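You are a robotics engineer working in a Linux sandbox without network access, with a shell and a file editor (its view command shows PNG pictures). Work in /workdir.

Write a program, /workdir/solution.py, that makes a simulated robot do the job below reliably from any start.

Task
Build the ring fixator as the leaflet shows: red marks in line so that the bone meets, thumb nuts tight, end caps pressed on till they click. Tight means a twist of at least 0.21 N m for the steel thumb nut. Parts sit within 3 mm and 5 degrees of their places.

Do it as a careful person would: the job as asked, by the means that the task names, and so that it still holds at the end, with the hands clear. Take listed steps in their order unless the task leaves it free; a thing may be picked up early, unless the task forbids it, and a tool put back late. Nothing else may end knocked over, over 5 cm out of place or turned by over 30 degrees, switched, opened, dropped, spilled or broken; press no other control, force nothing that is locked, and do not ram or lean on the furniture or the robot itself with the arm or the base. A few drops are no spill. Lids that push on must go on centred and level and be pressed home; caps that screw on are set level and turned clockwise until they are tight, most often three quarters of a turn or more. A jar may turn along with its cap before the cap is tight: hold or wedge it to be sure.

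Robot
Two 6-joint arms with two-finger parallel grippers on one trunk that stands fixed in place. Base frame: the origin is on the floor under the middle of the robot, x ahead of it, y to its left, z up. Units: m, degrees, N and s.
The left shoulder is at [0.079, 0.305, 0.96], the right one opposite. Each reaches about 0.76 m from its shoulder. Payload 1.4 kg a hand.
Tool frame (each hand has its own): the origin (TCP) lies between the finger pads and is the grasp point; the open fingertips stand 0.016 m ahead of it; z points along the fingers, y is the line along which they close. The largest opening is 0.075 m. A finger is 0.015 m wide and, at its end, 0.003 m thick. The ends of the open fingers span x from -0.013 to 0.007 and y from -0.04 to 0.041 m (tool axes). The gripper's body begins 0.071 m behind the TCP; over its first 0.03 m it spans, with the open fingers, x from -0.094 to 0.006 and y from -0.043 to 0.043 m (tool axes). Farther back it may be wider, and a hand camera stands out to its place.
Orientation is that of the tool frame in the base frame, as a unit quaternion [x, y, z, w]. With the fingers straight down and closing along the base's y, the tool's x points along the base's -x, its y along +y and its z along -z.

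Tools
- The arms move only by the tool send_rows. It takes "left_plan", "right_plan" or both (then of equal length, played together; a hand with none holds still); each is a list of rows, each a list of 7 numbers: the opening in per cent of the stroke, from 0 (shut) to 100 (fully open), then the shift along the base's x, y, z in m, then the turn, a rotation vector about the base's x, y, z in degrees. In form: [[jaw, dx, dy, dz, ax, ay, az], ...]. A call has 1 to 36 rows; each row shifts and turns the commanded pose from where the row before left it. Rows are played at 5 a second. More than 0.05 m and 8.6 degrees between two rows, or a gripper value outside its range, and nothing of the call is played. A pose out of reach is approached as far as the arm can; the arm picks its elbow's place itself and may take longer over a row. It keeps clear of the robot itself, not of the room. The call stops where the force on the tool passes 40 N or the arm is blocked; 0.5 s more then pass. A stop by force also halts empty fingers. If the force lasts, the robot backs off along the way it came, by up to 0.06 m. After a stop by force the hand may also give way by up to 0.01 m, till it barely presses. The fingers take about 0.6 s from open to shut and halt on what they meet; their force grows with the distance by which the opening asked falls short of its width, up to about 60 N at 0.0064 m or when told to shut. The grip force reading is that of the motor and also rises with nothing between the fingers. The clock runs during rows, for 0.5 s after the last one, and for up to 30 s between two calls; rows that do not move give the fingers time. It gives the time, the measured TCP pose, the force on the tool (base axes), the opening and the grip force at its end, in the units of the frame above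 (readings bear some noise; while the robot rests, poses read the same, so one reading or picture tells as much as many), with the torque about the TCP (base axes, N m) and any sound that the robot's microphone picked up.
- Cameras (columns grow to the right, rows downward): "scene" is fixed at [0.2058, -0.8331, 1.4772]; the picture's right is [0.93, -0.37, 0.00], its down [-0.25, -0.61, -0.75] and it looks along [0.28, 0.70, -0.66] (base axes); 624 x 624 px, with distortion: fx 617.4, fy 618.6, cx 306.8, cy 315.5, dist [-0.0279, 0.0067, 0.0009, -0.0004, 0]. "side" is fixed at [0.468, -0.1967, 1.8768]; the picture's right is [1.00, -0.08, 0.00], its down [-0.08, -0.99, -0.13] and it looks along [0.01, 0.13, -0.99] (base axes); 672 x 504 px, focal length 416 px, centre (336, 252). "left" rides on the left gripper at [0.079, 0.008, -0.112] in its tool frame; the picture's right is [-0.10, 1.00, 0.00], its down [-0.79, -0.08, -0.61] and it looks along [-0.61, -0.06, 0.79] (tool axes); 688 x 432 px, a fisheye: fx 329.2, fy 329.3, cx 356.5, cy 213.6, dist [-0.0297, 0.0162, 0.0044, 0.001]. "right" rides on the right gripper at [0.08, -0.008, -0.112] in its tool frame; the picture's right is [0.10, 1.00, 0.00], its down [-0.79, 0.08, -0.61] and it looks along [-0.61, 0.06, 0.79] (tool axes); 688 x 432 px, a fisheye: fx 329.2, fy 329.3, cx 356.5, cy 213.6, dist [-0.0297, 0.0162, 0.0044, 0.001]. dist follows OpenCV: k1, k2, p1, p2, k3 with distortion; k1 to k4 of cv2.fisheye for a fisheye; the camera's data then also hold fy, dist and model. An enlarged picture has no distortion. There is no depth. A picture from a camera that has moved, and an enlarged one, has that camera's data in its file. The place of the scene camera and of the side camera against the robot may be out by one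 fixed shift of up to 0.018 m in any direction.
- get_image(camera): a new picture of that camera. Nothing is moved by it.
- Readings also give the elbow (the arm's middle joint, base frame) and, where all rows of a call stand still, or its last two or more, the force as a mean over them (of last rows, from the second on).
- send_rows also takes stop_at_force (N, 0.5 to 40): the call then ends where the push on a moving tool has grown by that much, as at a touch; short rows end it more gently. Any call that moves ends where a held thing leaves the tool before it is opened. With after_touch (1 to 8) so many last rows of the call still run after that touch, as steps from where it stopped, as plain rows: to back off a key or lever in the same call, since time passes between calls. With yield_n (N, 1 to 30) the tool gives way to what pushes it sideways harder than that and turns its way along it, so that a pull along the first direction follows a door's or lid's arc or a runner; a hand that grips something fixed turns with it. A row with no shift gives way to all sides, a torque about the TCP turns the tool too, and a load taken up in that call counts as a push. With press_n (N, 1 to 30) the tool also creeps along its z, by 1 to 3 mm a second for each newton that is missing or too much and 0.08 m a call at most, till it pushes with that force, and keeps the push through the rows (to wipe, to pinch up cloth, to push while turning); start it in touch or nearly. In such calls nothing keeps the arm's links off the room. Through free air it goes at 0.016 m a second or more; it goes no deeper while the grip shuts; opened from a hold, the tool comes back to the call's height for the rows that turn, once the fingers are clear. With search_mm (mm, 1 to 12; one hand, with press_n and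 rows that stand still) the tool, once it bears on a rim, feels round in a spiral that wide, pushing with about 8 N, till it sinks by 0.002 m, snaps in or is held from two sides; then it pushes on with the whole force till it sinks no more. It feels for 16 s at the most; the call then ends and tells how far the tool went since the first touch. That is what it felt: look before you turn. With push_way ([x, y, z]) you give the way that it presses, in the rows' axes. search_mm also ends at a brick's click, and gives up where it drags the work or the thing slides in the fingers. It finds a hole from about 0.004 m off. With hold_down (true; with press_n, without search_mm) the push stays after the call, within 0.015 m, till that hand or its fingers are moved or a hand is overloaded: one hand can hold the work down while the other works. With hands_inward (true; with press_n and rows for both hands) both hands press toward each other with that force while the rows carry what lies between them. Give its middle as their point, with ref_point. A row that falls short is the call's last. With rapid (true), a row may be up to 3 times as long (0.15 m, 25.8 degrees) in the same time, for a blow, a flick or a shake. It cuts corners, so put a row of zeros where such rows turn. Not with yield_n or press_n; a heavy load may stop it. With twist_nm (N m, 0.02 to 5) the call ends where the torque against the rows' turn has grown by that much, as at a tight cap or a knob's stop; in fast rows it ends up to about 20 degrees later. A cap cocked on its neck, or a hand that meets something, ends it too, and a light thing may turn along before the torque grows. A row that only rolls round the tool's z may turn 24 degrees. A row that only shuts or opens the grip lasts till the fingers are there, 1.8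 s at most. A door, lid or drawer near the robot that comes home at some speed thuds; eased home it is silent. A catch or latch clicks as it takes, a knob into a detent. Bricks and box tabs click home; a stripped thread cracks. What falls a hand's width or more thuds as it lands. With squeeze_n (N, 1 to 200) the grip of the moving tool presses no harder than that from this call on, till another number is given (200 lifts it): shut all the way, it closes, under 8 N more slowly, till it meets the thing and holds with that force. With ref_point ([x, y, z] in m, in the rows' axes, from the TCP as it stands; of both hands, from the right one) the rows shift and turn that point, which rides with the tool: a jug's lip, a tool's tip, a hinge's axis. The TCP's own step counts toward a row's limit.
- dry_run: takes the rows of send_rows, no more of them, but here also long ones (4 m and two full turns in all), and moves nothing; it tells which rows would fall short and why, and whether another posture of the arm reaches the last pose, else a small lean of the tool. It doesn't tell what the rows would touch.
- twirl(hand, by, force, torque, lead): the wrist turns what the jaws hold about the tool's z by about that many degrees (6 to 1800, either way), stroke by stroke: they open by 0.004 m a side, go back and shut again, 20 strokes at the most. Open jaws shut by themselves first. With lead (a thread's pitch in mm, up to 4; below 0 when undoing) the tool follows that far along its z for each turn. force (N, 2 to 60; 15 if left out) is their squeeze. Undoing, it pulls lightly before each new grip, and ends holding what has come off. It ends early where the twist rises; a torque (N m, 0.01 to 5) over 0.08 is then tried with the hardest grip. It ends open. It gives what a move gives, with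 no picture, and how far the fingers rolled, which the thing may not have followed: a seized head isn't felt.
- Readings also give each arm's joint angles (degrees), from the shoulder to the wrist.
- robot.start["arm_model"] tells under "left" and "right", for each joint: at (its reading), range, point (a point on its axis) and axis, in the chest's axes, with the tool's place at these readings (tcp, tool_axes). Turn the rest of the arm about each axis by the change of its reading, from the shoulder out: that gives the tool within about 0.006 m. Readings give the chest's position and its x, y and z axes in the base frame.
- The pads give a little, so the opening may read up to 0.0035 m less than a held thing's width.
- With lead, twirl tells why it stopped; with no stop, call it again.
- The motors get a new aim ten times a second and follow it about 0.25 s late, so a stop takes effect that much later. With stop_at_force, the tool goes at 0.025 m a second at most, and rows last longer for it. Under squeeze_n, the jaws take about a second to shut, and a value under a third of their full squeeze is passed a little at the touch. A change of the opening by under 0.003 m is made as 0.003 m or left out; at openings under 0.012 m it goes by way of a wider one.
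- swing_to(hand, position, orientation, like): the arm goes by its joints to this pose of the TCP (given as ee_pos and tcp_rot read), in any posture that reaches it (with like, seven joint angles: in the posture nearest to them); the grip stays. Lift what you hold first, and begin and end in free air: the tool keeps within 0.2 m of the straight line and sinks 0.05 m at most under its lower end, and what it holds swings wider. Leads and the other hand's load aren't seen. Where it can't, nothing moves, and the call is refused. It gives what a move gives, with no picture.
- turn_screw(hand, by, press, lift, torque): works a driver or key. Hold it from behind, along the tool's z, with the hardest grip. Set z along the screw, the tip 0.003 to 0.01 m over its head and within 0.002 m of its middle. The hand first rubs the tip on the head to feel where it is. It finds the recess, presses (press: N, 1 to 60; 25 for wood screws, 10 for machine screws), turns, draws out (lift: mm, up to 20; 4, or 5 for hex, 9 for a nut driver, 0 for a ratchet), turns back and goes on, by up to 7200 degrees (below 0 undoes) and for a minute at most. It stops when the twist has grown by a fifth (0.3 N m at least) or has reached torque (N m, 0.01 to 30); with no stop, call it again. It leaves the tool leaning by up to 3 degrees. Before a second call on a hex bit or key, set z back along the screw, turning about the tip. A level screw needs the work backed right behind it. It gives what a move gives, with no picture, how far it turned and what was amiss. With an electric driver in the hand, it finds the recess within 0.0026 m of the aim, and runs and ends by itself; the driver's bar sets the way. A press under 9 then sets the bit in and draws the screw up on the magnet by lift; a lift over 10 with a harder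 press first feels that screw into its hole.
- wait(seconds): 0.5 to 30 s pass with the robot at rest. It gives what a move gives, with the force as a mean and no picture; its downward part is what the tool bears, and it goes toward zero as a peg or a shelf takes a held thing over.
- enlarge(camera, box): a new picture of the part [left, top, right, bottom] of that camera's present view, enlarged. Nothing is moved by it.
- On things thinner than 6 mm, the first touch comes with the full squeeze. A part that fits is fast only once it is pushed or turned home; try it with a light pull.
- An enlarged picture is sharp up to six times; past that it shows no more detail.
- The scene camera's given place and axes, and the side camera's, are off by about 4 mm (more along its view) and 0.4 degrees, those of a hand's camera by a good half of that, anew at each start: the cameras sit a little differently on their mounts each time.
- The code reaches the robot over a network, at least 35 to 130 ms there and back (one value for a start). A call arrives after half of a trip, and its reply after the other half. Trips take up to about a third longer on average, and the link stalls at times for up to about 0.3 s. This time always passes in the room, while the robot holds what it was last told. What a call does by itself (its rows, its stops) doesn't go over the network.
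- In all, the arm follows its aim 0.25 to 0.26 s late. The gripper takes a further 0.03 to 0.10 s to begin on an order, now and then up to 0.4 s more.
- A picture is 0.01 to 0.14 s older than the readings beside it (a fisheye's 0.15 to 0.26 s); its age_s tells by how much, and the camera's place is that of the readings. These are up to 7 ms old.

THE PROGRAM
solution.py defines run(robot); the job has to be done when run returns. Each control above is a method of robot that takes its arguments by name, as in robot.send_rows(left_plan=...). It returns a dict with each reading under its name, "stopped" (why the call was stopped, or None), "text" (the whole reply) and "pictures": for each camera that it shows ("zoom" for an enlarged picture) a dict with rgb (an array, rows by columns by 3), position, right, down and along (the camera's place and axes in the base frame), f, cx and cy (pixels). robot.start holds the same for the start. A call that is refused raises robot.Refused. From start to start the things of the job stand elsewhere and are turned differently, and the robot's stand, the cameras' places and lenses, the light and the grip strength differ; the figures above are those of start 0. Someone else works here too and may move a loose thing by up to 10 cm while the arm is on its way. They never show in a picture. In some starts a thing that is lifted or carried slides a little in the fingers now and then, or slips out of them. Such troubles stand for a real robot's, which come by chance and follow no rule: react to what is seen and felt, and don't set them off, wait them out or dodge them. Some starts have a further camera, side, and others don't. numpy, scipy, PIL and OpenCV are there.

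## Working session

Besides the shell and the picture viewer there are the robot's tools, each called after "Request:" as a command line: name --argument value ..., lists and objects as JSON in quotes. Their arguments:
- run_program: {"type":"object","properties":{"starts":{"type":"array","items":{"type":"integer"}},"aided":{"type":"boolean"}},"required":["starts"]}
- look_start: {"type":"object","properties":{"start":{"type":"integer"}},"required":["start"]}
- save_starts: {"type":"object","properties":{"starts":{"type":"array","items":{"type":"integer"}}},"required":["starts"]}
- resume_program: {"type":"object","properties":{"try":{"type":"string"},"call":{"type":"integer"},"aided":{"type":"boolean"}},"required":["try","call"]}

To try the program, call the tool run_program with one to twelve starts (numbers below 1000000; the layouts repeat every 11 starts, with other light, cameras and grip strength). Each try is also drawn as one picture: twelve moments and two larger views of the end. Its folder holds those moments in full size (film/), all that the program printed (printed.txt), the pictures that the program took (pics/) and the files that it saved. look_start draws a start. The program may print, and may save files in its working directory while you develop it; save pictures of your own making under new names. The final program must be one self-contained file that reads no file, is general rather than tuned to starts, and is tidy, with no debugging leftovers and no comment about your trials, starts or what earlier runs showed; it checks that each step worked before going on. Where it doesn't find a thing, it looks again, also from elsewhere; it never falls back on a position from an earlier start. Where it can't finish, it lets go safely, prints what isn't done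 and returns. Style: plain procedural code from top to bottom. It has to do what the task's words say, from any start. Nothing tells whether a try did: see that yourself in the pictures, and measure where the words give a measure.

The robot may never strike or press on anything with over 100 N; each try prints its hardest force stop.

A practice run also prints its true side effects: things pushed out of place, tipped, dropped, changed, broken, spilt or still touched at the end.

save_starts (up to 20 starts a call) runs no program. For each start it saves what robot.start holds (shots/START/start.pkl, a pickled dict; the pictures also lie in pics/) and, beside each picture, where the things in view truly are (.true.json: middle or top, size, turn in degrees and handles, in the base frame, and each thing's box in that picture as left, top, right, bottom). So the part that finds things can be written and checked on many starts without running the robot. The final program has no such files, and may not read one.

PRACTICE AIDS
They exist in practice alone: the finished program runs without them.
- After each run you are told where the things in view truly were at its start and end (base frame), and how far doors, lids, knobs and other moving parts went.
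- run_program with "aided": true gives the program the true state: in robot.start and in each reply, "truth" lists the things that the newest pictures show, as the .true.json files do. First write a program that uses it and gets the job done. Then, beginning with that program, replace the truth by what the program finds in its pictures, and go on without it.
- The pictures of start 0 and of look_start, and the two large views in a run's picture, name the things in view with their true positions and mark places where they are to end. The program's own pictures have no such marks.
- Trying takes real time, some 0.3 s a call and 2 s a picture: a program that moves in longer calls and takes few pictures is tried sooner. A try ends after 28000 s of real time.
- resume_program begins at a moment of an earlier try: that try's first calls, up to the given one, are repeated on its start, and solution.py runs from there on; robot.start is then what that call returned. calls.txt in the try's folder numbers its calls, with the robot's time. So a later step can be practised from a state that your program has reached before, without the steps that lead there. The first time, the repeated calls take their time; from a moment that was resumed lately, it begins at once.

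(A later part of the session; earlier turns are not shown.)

```bash
cd /workdir && ls && wc -l src/* && cat src/70_handle.py
```

```text
all.py
build.py
cam.py
d.py
dbg.py
dev.py
dims.py
e1.py
e10.py
e11.py
e12.py
e13.py
e14.py
e15.py
e16.py
e17.py
e18.py
e2.py
e20.py
e21.py
e3.py
e4.py
e5.py
e6.py
e7.py
e8.py
e9.py
ed.py
kin.py
lg.py
lint.py
models.py
mont.py
old
pics
runs
shots
show.py
solution.py
src
start0
t1.py
t10.py
t11.py
t12.py
t13.py
t14.py
t15.py
t16.py
t17.py
t18.py
t19.py
t2.py
t20.py
t21.py
t22.py
t23.py
t24.py
t25.py
t26.py
t27.py
t28.py
t29.py
t3.py
t30.py
t31.py
t32.py
t33.py
t34.py
t35.py
t36.py
t37.py
t38.py
t4.py
t40.py
t41.py
t42.py
t43.py
t44.py
t45.py
t46.py
t47.py
t48.py
t49.py
t5.py
t50.py
t51.py
t52.py
t53.py
t54.py
t55.py
t56.py
t57.py
t6.py
t7.py
t8.py
t9.py
tmp
tr.py
tv.sh
vis.py
xlib.py
xp.py
   84 src/00_head.py
  103 src/10_geom.py
  121 src/20_kin.py
   84 src/30_cam.py
  148 src/40_move.py
  180 src/50_plan.py
  107 src/55_models.py
  117 src/60_vis.py
  134 src/65_find.py
  216 src/66_survey.py
  314 src/70_handle.py
  208 src/80_main.py
 1816 total


# ---------------------------------------------------------------- picking up

def blocks_of(kind, T):
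    """A part as convex blocks, a little larger than it is."""
    part = PARTS[kind]
    if 'ring' not in kind:
        return [outline_of(T, part['r'] + 0.002, -0.001, part['height'])]
    cuts = [[polar(r, a, z) for r in (0.0485, 0.072) for z in (-0.0005, RING_T + 0.0005)] for a in np.arange(25) * np.pi / 12]
    return [apply(T, a + b) for a, b in zip(cuts, cuts[1:])] + [outline_of(T, part['width'] / 2 + 0.002, -part['hang'], part['height'])]


def picture_of(job, arm, kind, T, margin):
    part = PARTS[kind]
    return photo(job, arm, outline_of(T, part['r'] + margin, -margin, part['height'] + margin))


def locate(job, arm, thing, margin):
    """Measures a part's pose anew, if it is within margin of where it was last seen."""
    kind, T = thing['kind'], thing['pose']
    pic = picture_of(job, arm, kind, T, margin)
    T, share = match(pic, kind, [T], pic['f'] * margin / np.linalg.norm(T[:3, 3] - pic['pose'][:3, 3]), 0.005)
    if share < (0.6 if is_upright(T) else 0.5) or colour_share(pic, kind, T) < (0.5 if share < 0.85 else 0.2):
        raise Unseen('the %s is not where it was' % kind)
    thing.update(pose=T, share=1.0)


def check_hold(job, arm):
    """Measures how the part sits in the fingers."""
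    kind, held = arm['load']['kind'], arm['held']
    edges = part_edges(kind)
    pic = picture_of(job, arm, kind, tool(arm) @ held, 0.007)
    pic['covered'][:] = 0
    cover(pic, [apply(pic['tool'], b) for b in gripper_blocks(arm['opening'] - 0.003)[:-1]])
    best = None, 0.55
    for pitch in (0, -4, 4, -9, 9):
        T = pic['tool'] @ upright(GRIP_POINT) @ twist([0, 0, 0, 0, pitch * DEG, 0]) @ upright(-GRIP_POINT) @ held
        T, _ = slide(pic, T, edges, int(pic['f'] * 0.05), (0.98, 0.99, 1, 1.01, 1.02))
        T, share = fit([pic], T, edges, [0.002] * 3 + [0.03, 0.03, free_turn(kind, 0.05)], (8, 8, 5, 3, 2, 2))
        best = max(best, (T, share - 0.004 * abs(pitch)), key=lambda found: found[1])
        if share > 0.88:
            break
    if best[0] is None:
        raise Unseen('the %s does not show in the fingers' % kind)
    arm['held'] = inv(pic['tool']) @ best[0]


def check_room(job, way, known):
    """Sees whether the hand can still get at a part that has turned out not to be at its known pose."""
    thing = way['thing']
    kind, part, T = thing['kind'], PARTS[thing['kind']], thing['pose']
    T = shifted(T, UP * max(0, job['table'] - outline_of(T, part['r'], 0, part['height'])[:, 2].min()))
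    if np.linalg.norm(untwist(inv(known) @ T)[:5] * [1, 1, 1, 0.05, 0.05]) > 0.007:
        costs = gripping_costs(job, way['arm'], kind, lowered(T, way['lower']), way['tilt'], obstacles(job, thing))
        if costs[np.abs(HEADINGS - way['pick']) < (4 if is_plumb(known) else 20) * DEG].min() == np.inf:
            thing.update(pose=T, measured=True)
            raise Mishap('the %s has been shifted' % kind)


def grasp(job, way, gape=GAPE):
    """Takes hold of a part, after a look from above it and another from between the fingers."""
    def target():
        return grip_on(kind, lowered(thing['pose'], way['lower']), way['pick'], way['tilt'])

    arm, thing, kind = way['arm'], way['thing'], way['thing']['kind']
    part, job['site'] = PARTS[kind], thing['pose']
    arm['jaw'] = part['width'] + gape + 0.006
    travel(job, arm, shifted(target(), UP * 0.04))
    locate(job, arm, thing, 0.018)
    check_room(job, way, job['site'])
    arm['jaw'] = part['width'] + gape
    straddle(job, arm, target())
    with contextlib.suppress(Unseen):
        locate(job, arm, thing, 0.005)
    if np.linalg.norm(apply(tool(arm), GRIP_POINT) - apply(target(), GRIP_POINT)) > 0.0018:
        settle(job, arm, target(), 0.001, 0.001)
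    held = inv(tool(arm)) @ thing['pose']
    held[1, 3] -= apply(held, UP * (part['grip'] - way['lower']))[1]
    set_jaw(job, arm, 0, 1, squeeze_n=200)
    if abs(arm['opening'] + 0.0017 - part['width']) > 0.005:
        raise Mishap('the fingers did not close on the %s' % kind)
    arm.update(held=held, load=thing)


def pick_up(job, way):
    arm, thing = way['arm'], way['thing']
    thing['pose'] = way['start']
    grasp(job, way)
    note_place(job, thing)
    glide(job, arm, shifted(tool(arm), UP * (0.025 + PARTS[thing['kind']]['hang'])), 0.012, rest=0)


def held_at(arm, T, heading):
    """The pose T for the held part; any but a ring is spun about its own axis to give the hand that heading."""
    if 'ring' in arm['load']['kind']:
        return T
    wanted, given = polar(1, heading + np.pi / 2) @ T[:3, :3], arm['held'][1, :3]
    return T @ upright([0, 0, 0], np.arctan2(wanted[1], wanted[0]) - np.arctan2(given[1], given[0]))


def let_go(job, arm, width):
    """Eases the hand's push, opens and goes up."""
    T = tool(arm)
    glide(job, arm, T, rest=0)
    arm.update(held=None, load=None)
    set_jaw(job, arm, width, 4)
    rise = max(0.01, job['table'] + ROD_TOP + 0.025 - T[2, 3]) if apart(T, job['base']) < 0.1 else 0.03
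    glide(job, arm, shifted(T, UP * rise), 0.015, rest=0)


# ---------------------------------------------------------------- putting on the rods

def rods_edges(job):
    """The model of what still shows of the rods."""
    tops = [max([BASE_RING_Z] + [PARTS[t['kind']]['seat'] + (RING_T if t['rod'] is None else PARTS[t['kind']]['height'])
                                for t in job['things'] if t['placed'] and t['rod'] in (None, rod)]) for rod in range(3)]
    return combined([lambda eye, p=p, top=top: rod_edges(eye, p, top) for p, top in zip(RODS, tops) if top < ROD_TOP - 0.005], bone_of(job))


def bone_of(job):
    """Radius and top of the bone as far as it is built."""
    rings = [PARTS[t['kind']] for t in job['things'] if t['placed'] and t['rod'] is None]
    return max([(0.012, BASE_RING_Z + 0.012)] + [(part['width'] / 2, part['seat'] + part['height']) for part in rings])


def frame_edges(job):
    """The model of the fixator's top storey: the last ring, what sits on it, and the rods."""
    placed = [t for t in job['things'] if t['placed']]
    floor = max([BASE_RING_Z - RING_T] + [PARTS[t['kind']]['seat'] for t in placed if t['rod'] is None])
    models = [raised(ring_edges, UP * floor), rods_edges(job)]
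    for t in placed:
        if PARTS[t['kind']]['seat'] > floor and t['kind'] != 'thumb nut':
            models.append(raised(part_edges(t['kind']), RODS[t['rod']] + UP * PARTS[t['kind']]['seat']))
    return combined(models, bone_of(job))


def sight_frame(job, pic):
    """The fixator's pose as this picture has it, or None."""
    frame, spread = frame_edges(job), [0.003] * 3 + [0.002] * 3
    starts = job['base'], slide(pic, job['base'], frame, 30, (0.99, 1, 1.01))[0]
    T, share = max((fit([pic], T, frame, spread, (8, 5, 3, 2)) for T in starts), key=lambda found: found[1])
    T, _ = fit([pic], T, rods_edges(job), [0.0005] * 3 + [0.002] * 3, (3, 2, 2))
    return T if share > 0.5 else None


def line_up(job, way, rod):
    """Brings the held part just over the tip of its rod; gives the part's pose for when it is level with that tip."""
    arm, kind = way['arm'], way['thing']['kind']
    place = UP * ROD_TOP + (0 if rod is None else RODS[rod])
    mouth = held_at(arm, job['base'] @ upright(place), way['place'])
    on_base = inv(job['base']) @ mouth
    above = shifted(mouth, UP * 0.014) @ inv(arm['held'])
    if apart(tool(arm), above) > 0.02:
        travel(job, arm, above)
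    else:
        glide(job, arm, above, rest=2)
    check_hold(job, arm)
    for _ in range(3):
        settle(job, arm, shifted(mouth, UP * 0.004) @ inv(arm['held']), 0.0008, 0.002, 3)
        pic = photo(job, arm, apply(job['base'], np.vstack([RODS + UP * z for z in (0.13, ROD_TOP)])), 20)
        cover(pic, blocks_of(kind, pic['tool'] @ arm['held']))
        seen = sight_frame(job, pic)
        mouth = mouth if seen is None else seen @ on_base
        off = inv(mouth) @ tool(arm) @ arm['held']
        miss = np.hypot(*off[:2, 3]) + (rod is None) * 0.06 * abs(yaw_of(off))
        if miss < 0.0009:
            break
    if miss > 0.004:
        raise Mishap('the %s cannot be brought over its place' % kind)
    return mouth


def depth_on(arm, mouth):
    """Where the held part is, seen from the rod's tip."""
    return (tool(arm) @ arm['held'])[:3, 3] - mouth[:3, 3]


def push_down(arm, mouth, d, force, sideways=0):
    return command(arm, shifted(mouth, d) @ inv(arm['held']), sideways - UP * force)


def find_hole(job, arm, mouth):
    """Presses the part lightly on the tip and, if need be, rubs it to and fro there until it sinks; tells whether it is on."""
    play(job, arm, [push_down(arm, mouth, UP * z, f) for z, f in ((0.002, 0), (0, 0), (-0.001, 0.6), (-0.001, 1.2), (-0.001, 1.8), (-0.001, 1.8))])
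    d, rub = depth_on(arm, mouth), 0.5
    for k in range(16):
        if d[2] < -0.004 or np.hypot(*d[:2]) > 0.006:
            break
        goal = polar(0.0015 + 0.0001 * k, 0.76 * np.pi * k, d[2] - 0.001)
        toward = unit((goal - d) * [1, 1, 0])
        play(job, arm, [push_down(arm, mouth, d + s * (goal - d), 2.5, s * rub * toward) for s in (0.33, 0.67, 1, 1)])
        d = depth_on(arm, mouth)
        rub = np.clip(rub + 400 * (goal - d) @ toward, 0, 5)
    return d[2] < -0.004 and np.hypot(*d[:2]) < 0.006


def slide_down(job, arm, mouth, depth):
    """Guides the part down its rod, step by step as it follows, and harder where it sticks."""
    line, stalls = depth_on(arm, mouth) * [1, 1, 0], 0
    while stalls < 3:
        z = depth_on(arm, mouth)[2]
        if z < 0.001 - depth:
            break
        step = min(0.016, depth + z)
        play(job, arm, [push_down(arm, mouth, line + UP * (z - k * step), 0.6 + stalls) for k in (0.25, 0.5, 0.75, 1)])
        stalls = stalls + 1 if z - depth_on(arm, mouth)[2] < 0.25 * step else 0


def put_on(job, way, rod):
    """Threads the held part on its rod, takes it down as far as the hand can go, and lets go."""
    arm, kind = way['arm'], way['thing']['kind']
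    part = PARTS[kind]
    for _ in range(4):
        mouth = line_up(job, way, rod)
        if find_hole(job, arm, mouth):
            slide_down(job, arm, mouth, ROD_TOP - part['seat'] - way['drop'] - part.get('rest', 0))
            if kind == 'end cap':
                way['thing']['fast'] = press_cap(job, arm, mouth)
            let_go(job, arm, part['width'] + EASE)
            return
    raise Mishap('the %s does not go on' % kind)


def height_on_rod(job, arm, kind, rod):
    """How far over its seat a part of this kind is on the rod, as the hand's camera shows it just now, or None."""
    part, edges = PARTS[kind], part_edges(kind)
    pic = photo(job, arm, outline_of(job['base'], 0.07, max(part['seat'] - 0.045, 0.02), ROD_TOP + 0.006), 10)
    seen = sight_frame(job, pic)
    seat = (job['base'] if seen is None else seen) @ inv(job['base']) @ seat_of(job, kind, rod)
    if rod is not None:
        pic = picture_of(job, arm, kind, seat, 0.012) if part['height'] < 0.02 else pic
    starts = [T for z in np.arange(0, ROD_TOP - part['seat'], 0.001) for T in variants(kind, shifted(seat, UP * z))]
    start = max(starts, key=lambda T: agreement(pic, T, edges))
    T, share = fit([pic], start, edges, [0.0004, 0.0004, 0.002, 0.005, 0.005, free_turn(kind, 0.03)], (5, 3, 2, 2))
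    return T[2, 3] - seat[2, 3] if share > 0.55 and colour_share(pic, kind, T) > 0.5 else None


def inspect(job, arm, kind, rod, heading):
    """Looks, from several sides if need be, how far over its seat the part is on the rod; None if it is not there."""
    target, heights = apply(seat_of(job, kind, rod), UP * PARTS[kind]['height'] / 2), []
    for aside, steep in ((0, 32), (35, 40), (-35, 40), (70, 30), (-70, 30)):
        if look_at(job, arm, target, heading + aside * DEG, steep, 0.24):
            z = height_on_rod(job, arm, kind, rod)
            heights += [] if z is None else [z]
            if heights and (heights[-1] < PARTS[kind].get('rest', 0) + 0.002 or len(heights) > 1):
                break
    return min(heights, default=None)


# ---------------------------------------------------------------- end caps and thumb nuts

def press_cap(job, arm, mouth):
    """Presses the held cap down, harder and harder, until it clicks."""
    force, arm['heard'] = 2, ''
    while force < 32 and not any(sound in arm['heard'] for sound in ('snap', 'click')):
        z = depth_on(arm, mouth)[2]
        play(job, arm, [push_down(arm, mouth, UP * z, force + more) for more in (1.5, 3, 3)])
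        force += 3
    z = depth_on(arm, mouth)[2]
    play(job, arm, [push_down(arm, mouth, UP * z, f) for f in np.linspace(force, 0, 8)])
    return any(sound in arm['heard'] for sound in ('snap', 'click'))


def widest_swing(job, nut, rod):
    """The arm, its tilt and the first and last heading for the longest stroke round this nut."""
    p, points, best = apply(seat_of(job, 'thumb nut', rod), UP * NUT_GRIP), obstacles(job, nut), (0,)
    for arm, tilt in itertools.product(job['arms'].values(), TILTS):
        free = lowest_grip(job, p, tilt, PARTS['thumb nut']['width'] + GAPE, points) <= p[2]
        free &= reach(job, arm, p, p + UP * 0.045, tilt) > 9 * DEG
        ends = np.flatnonzero(np.diff(np.r_[0, free & (np.abs(HEADINGS) < 125 * DEG), 0])).reshape(-1, 2)
        for i, j in ends:
            worth = HEADINGS[j - 1] - HEADINGS[i] - 0.5 * abs(tilt - 35 * DEG)
            if worth > best[0]:
                best = worth, arm, tilt, HEADINGS[j - 1] - 2 * DEG, HEADINGS[i] + 2 * DEG
    if best[0] < 20 * DEG:
        raise Unfinished('there is no room to turn the thumb nut')
    return best[1:]


def swing(job, arm, p, tilt, first, last, push=0.0, rest=0):
    """Turns the hand about the upright line through p, from one heading to the other."""
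    headings = np.linspace(first, last, int(abs(last - first) / (8 * DEG)) + 2)[1:].tolist() + [last] * rest
    play(job, arm, [command(arm, grip_pose(p, heading, tilt), -UP * push) for heading in headings])


def tighten(job, nut, rod):
    """Screws the nut down stroke by stroke, and goes on in small steps once it bears, until the twist is high enough."""
    part = PARTS['thumb nut']
    arm, tilt, first, last = widest_swing(job, nut, rod)
    arm['jaw'] = part['width'] + GAPE
    p, lowest, peaks = apply(nut['pose'], UP * NUT_GRIP), job['table'] + part['seat'] + NUT_GRIP, [0]
    travel(job, arm, grip_pose(p + UP * 0.035, first, tilt))
    straddle(job, arm, grip_pose(p, first, tilt))
    for _ in range(int(9 * 2 * np.pi / (first - last)) + 3):
        heading, twists = first, []
        set_jaw(job, arm, 0, 1, squeeze_n=50)
        if abs(arm['opening'] + 0.0015 - part['width']) > 0.004:
            raise Mishap('the fingers did not close on the thumb nut')
        while heading > last + DEG and (len(twists) < 3 or np.mean(twists[-3:]) < AIM_NM):
            bears = max(twists + peaks[-1:]) > SEATED_NM
            step = 4 * DEG if bears else (first - last) / np.ceil((first - last) / (45 * DEG))
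            swing(job, arm, p, tilt, heading, max(heading - step, last), 1.5, 3 * bears)
            heading = max(heading - step, last)
            twists.append(arm['torque'][2])
        peaks.append(np.convolve([0, 0] + twists, np.ones(3) / 3).max())
        if peaks[-1] >= AIM_NM or min(peaks[-2:]) >= TIGHT_NM:
            nut['fast'] = True
            let_go(job, arm, part['width'] + GAPE)
            return
        set_jaw(job, arm, part['width'] + GAPE, 3)
        p[2] = max(p[2] - PITCH * (first - last) / (2 * np.pi), lowest)
        swing(job, arm, p, tilt, heading, first, rest=1)
    raise Mishap('the thumb nut does not get tight')
```

```bash
cd /workdir && cat src/40_move.py && cat src/80_main.py
```

```text
# ---------------------------------------------------------------- moving

def play(job, arm, poses, **options):
    """Sends the hand through these poses (as they are to read), one to a row; rows count in steps of 0.1 mm and 0.01 degrees."""
    rows, aims, job['busy'] = [], [arm['aim']], arm
    for T in poses:
        shift, turn = T[:3, 3] - aims[-1][:3, 3], logr(T[:3, :3] @ aims[-1][:3, :3].T) / DEG
        n = 1 + int(max(np.linalg.norm(shift) / 0.048, np.linalg.norm(turn) / 8.4))
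        shift, turn = (shift / n).round(4), (turn / n).round(2)
        for _ in range(n):
            rows.append(np.r_[np.clip(100 * arm['jaw'] / STROKE, 0, 100), shift, turn].tolist())
            aims.append(pose(rotv(turn * DEG) @ aims[-1][:3, :3], aims[-1][:3, 3] + shift))
    lag = arm['read'][:3, 3] - arm['aim'][:3, 3]
    for T in poses[:-1]:
        if np.linalg.norm(T[:3, 3] - poses[-1][:3, 3]) > 0.008:
            follow_slack(arm, shifted(T, lag))
    for i in range(0, len(rows), 36):
        reply = take_readings(job, job['robot'].send_rows(**{arm['hand'] + '_plan': rows[i:i + 36]}, **options))
        stopped = reply['stopped'] or any('out of reach' in key for key in reply) and 'out of reach'
        arm.update(aim=aims[:i + 37][-1], heard=arm['heard'] + str(reply.get('heard', '')))
        if stopped:
            arm.update(aim=arm['read'], rests=0)
        if arm['load'] is not None and arm['opening'] < PARTS[arm['load']['kind']]['width'] / 3:
            arm.update(held=None, load=None)
            raise Mishap('the part has slipped out of the fingers')
        if stopped:
            raise Mishap('the %s arm was stopped (%s)' % (arm['hand'], stopped))


def between(A, B, k):
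    return pose(rotv(k * logr(B[:3, :3] @ A[:3, :3].T)) @ A[:3, :3], A[:3, 3] + k * (B[:3, 3] - A[:3, 3]))


def paced(path, step):
    """The path cut into rows of at most that length, gentler at both ends."""
    gaps = [max(np.linalg.norm(B[:3, 3] - A[:3, 3]) / step, np.linalg.norm(logr(B[:3, :3] @ A[:3, :3].T)) / (7.5 * DEG), 1e-6)
            for A, B in zip(path, path[1:])]
    along = np.r_[0, np.cumsum(gaps)]
    sizes = np.ones(1) if along[-1] < 0.5 else np.r_[0.5, np.ones(int(np.ceil(max(along[-1] - 1, 0)))), 0.5]
    marks = np.interp(np.cumsum(sizes) / sizes.sum() * along[-1], along, np.arange(len(path)))
    return [between(path[i], path[i + 1], m - i) for m in marks for i in [min(int(m), len(path) - 2)]]


def working_point(arm):
    return GRIP_POINT if arm['held'] is None else arm['held'][:3, 3]


def jacobian(arm, q):
    """How the working point shifts, and how the tool turns, with each joint."""
    T, points, axes = chain(arm, q)
    return np.cross(axes, apply(T, working_point(arm)) - points).T, axes.T


def command(arm, T, force=np.zeros(3)):
    """What to ask for, so that the tool comes to the true pose T, or, held up there, pushes its load with that force."""
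    q = ik(arm, read_for(arm, T))
    weight = 0 if arm['load'] is None else PARTS[arm['load']['kind']].get('weight', 0.1)
    return fk(arm, q + arm['trim'] + (force + weight * UP) @ jacobian(arm, q)[0] / STIFFNESS)


def glide(job, arm, T, step=0.02, rest=1):
    """Moves the tool straight to the true pose T."""
    goal = command(arm, T)
    play(job, arm, paced([arm['aim'], goal], step) + [goal] * rest)


def approach(job, arm, T):
    """Comes down to the true pose T, always from the same side, so that the joints' play and friction come out alike each time."""
    aside = np.cross(UP, unit((T[:3, 3] - arm['root']) * [1, 1, 0])) * arm['side']
    goal = command(dict(arm, slack=arm['side']), T)
    steps = [shifted(goal, s * aside + z * UP) for s, z in ((0.0035, 0.008), (0.002, 0.006), (0.0007, 0.004), (0, 0.002), (0, 0))]
    play(job, arm, paced([arm['aim'], steps[0]], 0.012) + steps)


def settle(job, arm, T, across, along, tries=4):
    """Approaches T, and trims the command until the tool rests there, within these bounds sideways and in height."""
    for _ in range(tries):
        approach(job, arm, T)
        off = apply(T, working_point(arm)) - apply(tool(arm), working_point(arm))
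        if np.hypot(*off[:2]) < across and abs(off[2]) < along:
            return True
        shifts, turning = jacobian(arm, ik(arm, arm['read']))
        J = np.vstack([shifts, 0.08 * turning])
        wanted = J @ arm['trim'] + 0.8 * np.r_[off, 0.08 * logr(T[:3, :3] @ tool(arm)[:3, :3].T)]
        arm['trim'] = lsq_linear(np.vstack([J, 0.02 * np.eye(6)]), np.r_[wanted, np.zeros(6)], (-TRIM_LIMIT, TRIM_LIMIT), 'bvls').x
    return False


def straddle(job, arm, T):
    """Lines the open fingers up over a part, and lowers them round it to the true pose T."""
    settle(job, arm, shifted(T, UP * 0.025), 0.002, 0.004, 3)
    settle(job, arm, T, 0.001, 0.001)
    if np.linalg.norm(apply(T, GRIP_POINT) - apply(tool(arm), GRIP_POINT)) > 0.005:
        raise Mishap('the fingers do not get round the part')


def set_jaw(job, arm, width, rows=3, **options):
    arm['jaw'] = width
    play(job, arm, [arm['aim']] * rows, **options)


def reachable(arm, T):
    """The commanded pose T, drawn in as far as the arm needs."""
    inward = unit((arm['root'] - T[:3, 3]) * [1, 1, 0])
    for _ in range(80):
        q = ik(arm, T)
        if q[2] > JOINT_RANGE[0, 2] + 3 * DEG and q[3] < JOINT_RANGE[1, 3]:
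            break
        T = shifted(T, 0.002 * inward)
    return fk(arm, np.clip(q, *JOINT_RANGE))


def headroom(job, arm, T):
    """How far the tool has to rise from T for the hand and its load to pass over the rods."""
    load = [] if arm['load'] is None else blocks_of(arm['load']['kind'], arm['held'])
    return max(0, job['table'] + ROD_TOP + 0.022 - apply(T, np.vstack(gripper_blocks(OPEN) + CAMERA_BLOCKS + load))[:, 2].min())


def go_over(job, arm, T, rest):
    """Takes the tool up, across and down to the true pose T."""
    goal = reachable(arm, command(arm, T))
    up, down = ([reachable(arm, shifted(P, UP * z)) for z in np.linspace(0, headroom(job, arm, true_pose(arm, P)), 7)]
                for P in (arm['aim'], goal))
    qa, qb = ik(arm, up[-1]), ik(arm, down[-1])
    across = []
    for k in np.linspace(0, 1, 25):
        P = fk(arm, qa + k * (qb - qa))
        across.append(reachable(arm, shifted(P, UP * max(0, (1 - k) * up[-1][2, 3] + k * down[-1][2, 3] - P[2, 3]))))
    play(job, arm, paced([arm['aim']] + up[1:] + across + down[::-1], 0.035) + [goal] * rest)
    if rest and arm['load'] is None:
        # A stop leaves the commanded pose in doubt; it is where the free hand comes to rest on average.
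        arm['rests'] += 1
        arm['aim'] = between(arm['aim'], arm['read'], 1 / arm['rests'])


def park(job, arm):
    heading = arm['side'] * 70 * DEG
    T = grip_pose(arm['root'] + polar(0.3, heading, 0.03), heading, 15 * DEG)
    if np.linalg.norm(tool(arm)[:3, 3] - T[:3, 3]) > 0.05:
        go_over(job, arm, T, 0)


def travel(job, arm, T, rest=2):
    """Goes over to T once the other arm is out of the way."""
    park(job, job['arms']['left' if arm['hand'] == 'right' else 'right'])
    go_over(job, arm, T, rest)


# ---------------------------------------------------------------- setting parts aside

def free_spots(job, near):
    """The bare spots that are well clear of the fixator, the stands and wherever parts have been; the nearest first."""
    taken = [(job['base'], 0.14)] + [(T, 0.12) for T in job['stands']] + [(T, 0.055) for T in job['used']]
    spots = [upright([x, y, job['table']]) for x, y in sorted(job['bare'])]
    return sorted((spot for spot in spots if all(apart(spot, T) > r for T, r in taken)), key=lambda spot: apart(spot, near))[:30]


def standing_places(job, thing):
    """Where a part may be stood: a ring on an empty stand, any other on the table."""
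    if 'ring' not in thing['kind']:
        return free_spots(job, thing['pose'])
    rings = [other['pose'] for other in job['things'] if 'ring' in other['kind'] and other is not thing and not other['placed']]
    empty = [T for T in job['stands'] if all(apart(T, ring) > 0.14 for ring in rings)]
    return [T @ upright([0, 0, 0], a * DEG) for T in empty for a in (0, -30, 30, -60, 60, -90, 90, 180)]


def lying_places(job, thing):
    """Where a part may be laid, or tipped from upside down, so that it is easy to take it on from there, and what that will cost."""
    kind, part, points, places = thing['kind'], PARTS[thing['kind']], obstacles(job, thing), []
    for spot, a in itertools.product(free_spots(job, thing['pose']), np.arange(12) * np.pi / 6):
        lying, tipped = (leaning(spot[:3, 3] + UP * z, lean * DEG, a) @ upright(-UP * part['height'] / 2)
                         for z, lean in ((part['r'], 90), (part['r'] + 0.002, 110)))
        cost = min(gripping_costs(job, arm, kind, lying, 60 * DEG, points).min() for arm in job['arms'].values())
        places.append((tipped if is_plumb(thing['pose']) else lying, cost))
    return sorted(places, key=lambda place: place[1])[:12]


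def set_down(job, arm, goal, heading):
    """Puts the held part down at goal."""
    thing, T = arm['load'], held_at(arm, goal, heading)
    job['site'] = T
    travel(job, arm, shifted(T, UP * (0.02 + PARTS[thing['kind']]['hang'])) @ inv(arm['held']))
    with contextlib.suppress(Unseen):
        check_hold(job, arm)
    settle(job, arm, shifted(T, UP * 0.004) @ inv(arm['held']), 0.001, 0.002, 2)
    slide_down(job, arm, T, 0.004)
    thing['pose'] = pose(T[:3, :3], (tool(arm) @ arm['held'])[:3, 3])
    job['used'].append(thing['pose'])
    let_go(job, arm, PARTS[thing['kind']]['width'] + GAPE)


def put_aside(job, arm):
    """Stands the held part on a free spot; a ring, or a part that cannot be stood as it is held, goes back to where it was."""
    thing = arm['load']
    tilt, points = np.arctan2(-arm['held'][0, 2], -arm['held'][2, 2]), obstacles(job, thing)
    for T in ([] if 'ring' in thing['kind'] else free_spots(job, thing['pose'])) + [thing['pose']]:
        costs = gripping_costs(job, arm, thing['kind'], T, tilt, points)
        if costs.min() < 10:
            break
    set_down(job, arm, T, HEADINGS[costs.argmin()])


def way_to_stand(job, things, rod):
    """The easiest way to stand one of these things where a hand can take it on to its place, or None."""
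    others = dict(job, things=[thing for thing in job['things'] if thing is not things[0]])
    ways = [(T, way_to_rod(others, [dict(things[0], pose=T)], rod)) for T in standing_places(job, things[0])]
    return way_to_spot(job, things, [(T, way['cost']) for T, way in ways if way is not None])


def way_to_clear(job, things):
    """A way to get a toppled one of these things into the open, or else to get a neighbour out of the way, or None."""
    def gap(other):
        return min(apart(other['pose'], thing['pose']) for thing in things)

    others = [thing for thing in job['things'] if not thing['placed'] and 'ring' not in thing['kind'] and gap(thing) < 0.14]
    for thing in sorted(others, key=gap):
        if not is_upright(thing['pose']):
            way = way_to_spot(job, [thing], lying_places(job, thing))
        else:
            way = gap(thing) > 0 and way_to_spot(job, [thing], [(T, 0) for T in standing_places(job, thing)], TILTS)
        if way:
            return way
    return None


def empty_hands(job):
    """Leaves a held part on its rod if it is there, else puts it aside; opens hands that are shut."""
    for arm, _ in itertools.product(job['arms'].values(), range(3)):
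        try:
            if arm['load'] is not None:
                T = tool(arm) @ arm['held']
                if apart(T, job['base']) > 0.07 or T[2, 3] > job['table'] + ROD_TOP - 0.004:
                    put_aside(job, arm)
            if arm['jaw'] == 0:
                let_go(job, arm, arm['opening'] + GAPE)
        except Mishap as mishap:
            print('While freeing the hands, %s.' % mishap)


# ---------------------------------------------------------------- the job

def find_way(job, kind, rod):
    """A way to bring a part of this kind to its place; where there is no easy one, parts are first moved about on the table."""
    unsearched = list(FRONT_STRIP)
    if not loose(job, kind):
        survey(job, job['base'][:3, 3])
    for _ in range(8 if loose(job, kind) else 0):
        way = way_to_rod(job, loose(job, kind), rod)
        if way is not None and (way['cost'] <= EASY or rod is None):
            return way
        move = way_to_stand(job, loose(job, kind), rod)
        if way is not None and (move is None or move['cost'] > min(way['cost'], 1.5 * EASY)):
            return way
        move = move or way_to_clear(job, loose(job, kind))
        if move is None and not unsearched:
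            break
        if move is None:
            while unsearched:
                look_over(job, np.r_[unsearched.pop(), job['table'] + 0.02], 0, 62)
        else:
            pick_up(job, move)
            set_down(job, move['arm'], move['goal'], move['place'])
    raise Unfinished('no %s is to be found that can be brought to its place' % kind)


def recover(job, mishap):
    """Notes what has failed, and frees the hands; gives the place of the hand at the time."""
    print('Trying again: %s.' % mishap)
    job['failed'].append(tool(job['busy']))
    empty_hands(job)
    return job['failed'][-1]


def bring(job, kind, rod):
    """Gets a part of this kind on the rod; gives the way it came and how far over its seat it is."""
    for _ in range(12):
        way, hand = None, job['base']
        try:
            way = find_way(job, kind, rod)
            pick_up(job, way)
            put_on(job, way, rod)
        except Mishap as mishap:
            hand = recover(job, mishap)
        z = inspect(job, way['arm'], kind, rod, way['place']) if way is not None and apart(hand, job['base']) < 0.12 else None
        if z is not None:
            return way, z
        look_again(job, job['site'])
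    raise Unfinished('no %s could be put on' % kind)


def press_home(job, thing, rod):
    """Takes hold of a part that is on its rod but not home, and pushes it down."""
    part, points, best = PARTS[thing['kind']], obstacles(job, thing), (np.inf,)
    for arm, tilt in itertools.product(job['arms'].values(), TILTS):
        costs, drops = placing_costs(job, arm, thing['kind'], rod, tilt, points)
        costs = costs + 0.15 * abs(tilt / DEG - 35) + 1000 * drops
        if costs.min() < best[0]:
            best = costs.min(), arm, tilt, HEADINGS[costs.argmin()], drops[costs.argmin()]
    if best[0] == np.inf:
        raise Unfinished('the %s is stuck out of reach' % thing['kind'])
    _, arm, tilt, heading, drop = best
    grasp(job, dict(arm=arm, thing=thing, pick=heading, tilt=tilt, lower=0), EASE + 0.002)
    mouth = upright(np.r_[thing['pose'][:2, 3], job['table'] + ROD_TOP], yaw_of(thing['pose']))
    slide_down(job, arm, mouth, ROD_TOP - part['seat'] - drop - part.get('rest', 0))
    if thing['kind'] == 'end cap':
        thing['fast'] = press_cap(job, arm, mouth)
    let_go(job, arm, part['width'] + EASE)


def install(job, kind, rod):
    """Brings a part to its seat, makes it fast if it is a nut or cap, and sees that it is so."""
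    way, z = bring(job, kind, rod)
    thing = way['thing']
    for _ in range(5):
        if z is None:
            break
        if z < 0.002 and thing['fast']:
            thing.update(placed=True, rod=rod, pose=seat_of(job, kind, rod))
            return
        thing['pose'] = shifted(seat_of(job, kind, rod), UP * z)
        try:
            if kind == 'thumb nut' and z < PARTS[kind]['rest'] + 0.003:
                tighten(job, thing, rod)
            else:
                press_home(job, thing, rod)
        except Mishap as mishap:
            recover(job, mishap)
        z = inspect(job, way['arm'], kind, rod, way['place'])
    raise Unfinished('the %s does not go home' % kind)


def build(job, steps):
    for arm in job['arms'].values():
        calibrate(job, arm)
    survey(job, tool(job['arms']['right'])[:3, 3])
    while steps:
        install(job, *steps[0])
        steps.pop(0)


def run(robot):
    job = new_job(robot)
    steps = [(kind, rod) for kind in PARTS for rod in ([None] if 'ring' in kind else range(3))]
    try:
        build(job, steps)
        print('The fixator is built.')
    except (Unfinished, Mishap, robot.Refused) as trouble:
        print('Stopped: %s. Not done: %s.' % (trouble, ', '.join(kind for kind, _ in steps)))
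        empty_hands(job)
    for arm in job['arms'].values():
        try:
            park(job, arm)
        except Mishap as mishap:
            print('While clearing the hands, %s.' % mishap)
```

```bash
cd /workdir && cat dbg.py && cat build.py && cat ed.py && cat t57.py
```

```text
import pickle, time, copy, traceback, sys, os
from PIL import Image
np.set_printoptions(precision=4, suppress=True, linewidth=200)
DBG = dict(n=0, log=[], clock=0, fits=[], job=None, depth=0, save='all')
class Spy:
    def __init__(s, robot): s._r = robot; s.start = robot.start; s.Refused = robot.Refused
    def __getattr__(s, name):
        f = getattr(s._r, name)
        def call(**kw):
            r = f(**kw); DBG['n'] += 1; DBG['clock'] = r.get('clock', DBG['clock'])
            DBG['log'].append((DBG['n'], name, kw, {k: v for k, v in r.items() if k not in ('pictures',)}))
            if 'truth' in r: DBG['truth'] = r['truth']
            if r.get('stopped'): say('STOPPED: %s' % r['stopped'])
            for l in r.get('text', '').split('\n'):
                if l.split(':')[0] not in r and l.strip() and 'joints allow' not in l and name not in ('get_image', 'enlarge'): say('TEXT ' + l[:200])
            for k in r:
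                if 'sound' in k or 'heard' in k or 'reach' in k: say('%s: %s' % (k.upper(), r[k]))
            return r
        return call
TRACE = open('trace.txt', 'w')
def say(*a): print('[%d %.0fs]' % (DBG['n'], DBG['clock']), *a, file=TRACE, flush=True)
def slim(job):
    j = {k: v for k, v in job.items() if k != 'robot'}; j = copy.deepcopy(j)
    for a in j['arms'].values(): a['lens'] = dict(a['lens'], rgb=np.zeros((432, 688, 0), np.uint8))
    return j
def keep(pic, tag, job=None, **extra):
    ok, jpg = cv2.imencode('.png', pic['rgb'], [cv2.IMWRITE_PNG_COMPRESSION, 3])
    pickle.dump((dict({k: v for k, v in pic.items() if k not in ('soft', 'field', 'rgb', 'covered')}, png=jpg, cov=cv2.imencode('.png', pic['covered'])[1]), slim(job) if job else None, extra), open('p_%s.pkl' % tag, 'wb'))
def checkpoint(job, tag):
    pickle.dump((DBG['n'], slim(job)), open('ck_%s.pkl' % tag, 'wb')); say('checkpoint', tag)
def save_log(): pickle.dump(DBG['log'], open('log.pkl', 'wb'))
def restore(robot, f):
    n, job = pickle.load(open(f, 'rb')); job['robot'] = Spy(robot); DBG['n'] = n; DBG['job'] = job
    for a in job['arms'].values(): a['lens'] = dict(a['lens'], rgb=np.zeros((432, 688, 3), np.uint8))
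    return job
def mm(v): return (np.asarray(v) * 1000).round(1)
def pp(T): x = untwist(T); return '%s mm %s deg' % (mm(x[:3]), (x[3:] / DEG).round(1))
def st(arm): return 'F %s Tq %s op %.1f' % (arm['force'], arm['torque'], arm['opening'] * 1000)
def hook(name, before=None, after=None):
    f = globals()[name]
    def g(*a, **k):
        state = before(*a, **k) if before else None
        try: r = f(*a, **k)
        except (Mishap, Unfinished) as e:
            if not getattr(e, 'told', 0): say('!! %s in %s: %s' % (type(e).__name__, name, e)); e.told = 1
            if after and name in ('locate', 'check_hold'): after(None, state, *a, **k)
            raise
        if after: after(r, state, *a, **k)
        return r
    globals()[name] = g
def fresh(*a, **k): DBG['fits'] = []
def shot(tag, fits=None, **extra):
    fits = DBG['fits'] if fits is None else fits
    if not fits: return 0
    pic, T, edges, share = max(fits, key=lambda f: f[3])
    X, uv, n = image_edges(pic, inv(pic['pose']) @ T, edges)
    keep(pic, '%04d_%s' % (DBG['n'], tag), DBG['job'], T=T, uv=uv, share=share, **extra)
    return round(float(share), 2)
hook('fit', after=lambda r, s, pics, T, edges, *a, **k: DBG['fits'].append((pics[0], r[0], edges, r[1])))
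hook('new_job', after=lambda r, s, robot: DBG.update(job=r))
hook('learn_errors', after=lambda r, s, job, arm, sightings, known: arm.update(sightings=sightings))
def cal_after(r, s, job, arm):
    rows = np.array([untwist(inv(true_pose(dict(arm, slack=sl), read)) @ job['base'] @ inv(C) @ inv(mount(arm))) for read, sl, C in arm['sightings']])
    x = arm['errors']; DBG['fits'] = []
    say('calibrated', arm['hand'], len(rows), 'rms', (rows.std(0) * ([1000] * 3 + [57.3] * 3)).round(2), 'off', (x[:6] / DEG).round(1), 'base', job['base'][:3, 3], round(yaw_of(job['base']) / DEG, 2))
hook('calibrate', after=cal_after)
hook('spot', after=lambda r, s, job, pic, c, half: (fresh(), keep(pic, '%04d_spot' % DBG['n'], job, centre=c), say('spot', c, [(t['kind'], round(float(t['share']), 2)) for t in r])))
hook('survey', after=lambda r, s, job, near: say('surveyed', all_known(job), [(t['kind'], t['pose'][:3, 3].round(3).tolist()) for t in job['things'] if not t['placed']]))
hook('locate', lambda job, arm, thing, m: (fresh(), thing['pose'])[1],
     lambda r, s, job, arm, thing, m: say(' locate', shot('locate', kind=thing['kind']), mm(thing['pose'][:3, 3] - s[:3, 3]), 'colour %.2f' % (colour_share(DBG['fits'][-1][0], thing['kind'], DBG['fits'][-1][1]) if DBG['fits'] else -1)))
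hook('check_hold', lambda job, arm: (fresh(), arm['held'])[1], lambda r, s, job, arm: say(' hold', shot('hold'), pp(inv(s) @ arm['held']), 'op', mm(arm['opening'])))
def frame_after(r, s, job, pic):
    say(' frame', shot('frame', DBG['fits'][:2]), None if r is None else mm(apply(r, UP * ROD_TOP) - apply(job['base'], UP * ROD_TOP))); fresh()
hook('sight_frame', fresh, frame_after)
hook('height_on_rod', None, lambda r, s, job, arm, kind, rod: say(' height', shot('height', DBG['fits'][-1:]), None if r is None else mm(r), 'colour %.2f' % colour_share(DBG['fits'][-1][0], kind, DBG['fits'][-1][1])))
hook('pick_up', lambda job, w: say('pick', w['thing']['kind'], w['arm']['hand'], w['thing']['pose'][:3, 3], 'tilt/pick/place/drop/cost', np.round([w['tilt'] / DEG, w['pick'] / DEG, w.get('place', 0) / DEG, w.get('drop', 0) * 1000, w.get('cost', 0)])),
     lambda r, s, job, w: say(' picked', st(w['arm'])))
hook('settle', after=lambda r, s, job, arm, T, *a: r or say(' unsettled', mm(T[:3, 3] - tool(arm)[:3, 3]), (arm['trim'] / DEG).round(2)))
hook('line_up', after=lambda r, s, job, way, rod: say(' lined up', pp(inv(r) @ tool(way['arm']) @ way['arm']['held'])))
hook('find_hole', lambda *a: DBG['n'], lambda r, s, job, arm, mouth: say(' hole', r, 'rubs', DBG['n'] - s - 1, mm(depth_on(arm, mouth))))
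hook('slide_down', after=lambda r, s, job, arm, mouth, depth: say(' slid', mm(depth_on(arm, mouth)), 'of', mm(depth), st(arm)))
hook('press_cap', lambda *a: DBG['n'], lambda r, s, job, arm, mouth: say(' cap', r, 'force', 2 + 3 * (DBG['n'] - s - 1), mm(depth_on(arm, mouth)), st(arm)))
hook('widest_swing', after=lambda r, s, *a: say(' swing', r[0]['hand'], np.round(np.array(r[1:]) / DEG)))
def swing_after(r, s, job, arm, p, tilt, first, last, push=0, rest=0):
    if push: DBG.setdefault('tw', []).append(float(arm['torque'][2]))
    elif DBG.get('tw'): say('  twists', DBG.pop('tw'))
hook('swing', after=swing_after)
hook('tighten', after=lambda r, s, *a: say('  last twists', DBG.pop('tw', None)))
for name in ('press_home', 'set_down', 'put_aside', 'look_again', 'empty_hands', 'recover'): hook(name, lambda *a, name=name: say('>>', name))
def way_text(w): return 'None' if not w else '%s %s lean %.0f tilt %.0f pick %.0f place %.0f drop %.0f cost %.1f goal %s lean %.0f' % (w['thing']['kind'], w['arm']['hand'], lean_of(w['start'])[0] / DEG, w['tilt'] / DEG, w['pick'] / DEG, w['place'] / DEG, w['drop'] * 1000, w['cost'], w['goal'][:3, 3].round(3), lean_of(w['goal'])[0] / DEG)
for name in ('way_to_stand', 'way_to_clear'): hook(name, None, lambda r, s, *a, name=name: say('>>', name, way_text(r)))
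hook('play'); hook('grasp'); hook('put_on'); hook('bring'); hook('find_way')
hook('install', lambda job, kind, rod: (checkpoint(job, '%s%s' % (kind.replace(' ', '_'), '' if rod is None else rod)), save_log()))
main = run
def run(robot):
    pickle.dump(robot.start, open('start.pkl', 'wb'))
    try: main(Spy(robot))
    except Exception: traceback.print_exc(file=TRACE); traceback.print_exc()
    print('calls', DBG['n'], 'clock', DBG['clock']); TRACE.flush()
    save_log()
def go_on(robot, ck):
    job = restore(robot, ck)
    steps = [(kind, rod) for kind in PARTS for rod in ([None] if 'ring' in kind else range(3))][sum(t['placed'] for t in job['things']):]
    return job, steps
import glob,sys
def source(extra=(), skip=()):
    fs=[f for f in sorted(glob.glob('/workdir/src/[0-9]*.py')) if not any(s in f for s in skip)]
    return ''.join(open(f).read() for f in fs)+''.join('\n\n'+open('/workdir/'+e).read() for e in extra)
if __name__=='__main__':
    open('/workdir/solution.py','w').write(source(sys.argv[1:]))
import re
def sub(f, a, b, n=1):
    s = open('src/' + f).read()
    assert s.count(a) >= 1, (f, a)
    assert n != 1 or s.count(a) == 1, (f, a, s.count(a))
    open('src/' + f, 'w').write(s.replace(a, b))
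def func(f, name, new):
    s = open('src/' + f).read()
    m = re.search(r'^def %s\(.*?(?=\n\n\n|\Z)' % name, s, re.S | re.M)
    assert m, (f, name)
    if new: s = s[:m.start()] + new.strip('\n') + ('\n' if m.end() == len(s) else '') + s[m.end():]
    else: s = s[:m.start()] + s[m.end() + 3:] if m.end() < len(s) else s[:m.start() - 2]
    open('src/' + f, 'w').write(s)
import glob,re,sys,numpy as np
for tr in sorted(glob.glob('runs/%s_*/trace.txt'%sys.argv[1])):
    S=[]
    for l in open(tr):
        if ' swing' in l: head=l.split('swing')[1].strip(); S=[]
        if 'twists' in l:
            S.append(eval(l.split('twists')[1]))
            if 'last' in l:
                n=sum(len(s)<=4 and max(s)<0.11 for s in S); free=np.concatenate(S[:max(n-1,1)])
                allv=np.concatenate(S[-3:]); m3=[np.median(allv[i:i+3]) for i in range(len(allv)-2)]
                print(tr[5:16],'%-26s'%head,'strokes',len(S),'free %.2f+-%.2f'%(np.median(free),free.std()),'best median3 %.2f'%max(m3),'small steps',sum(len(s) for s in S if len(s)>4))
```

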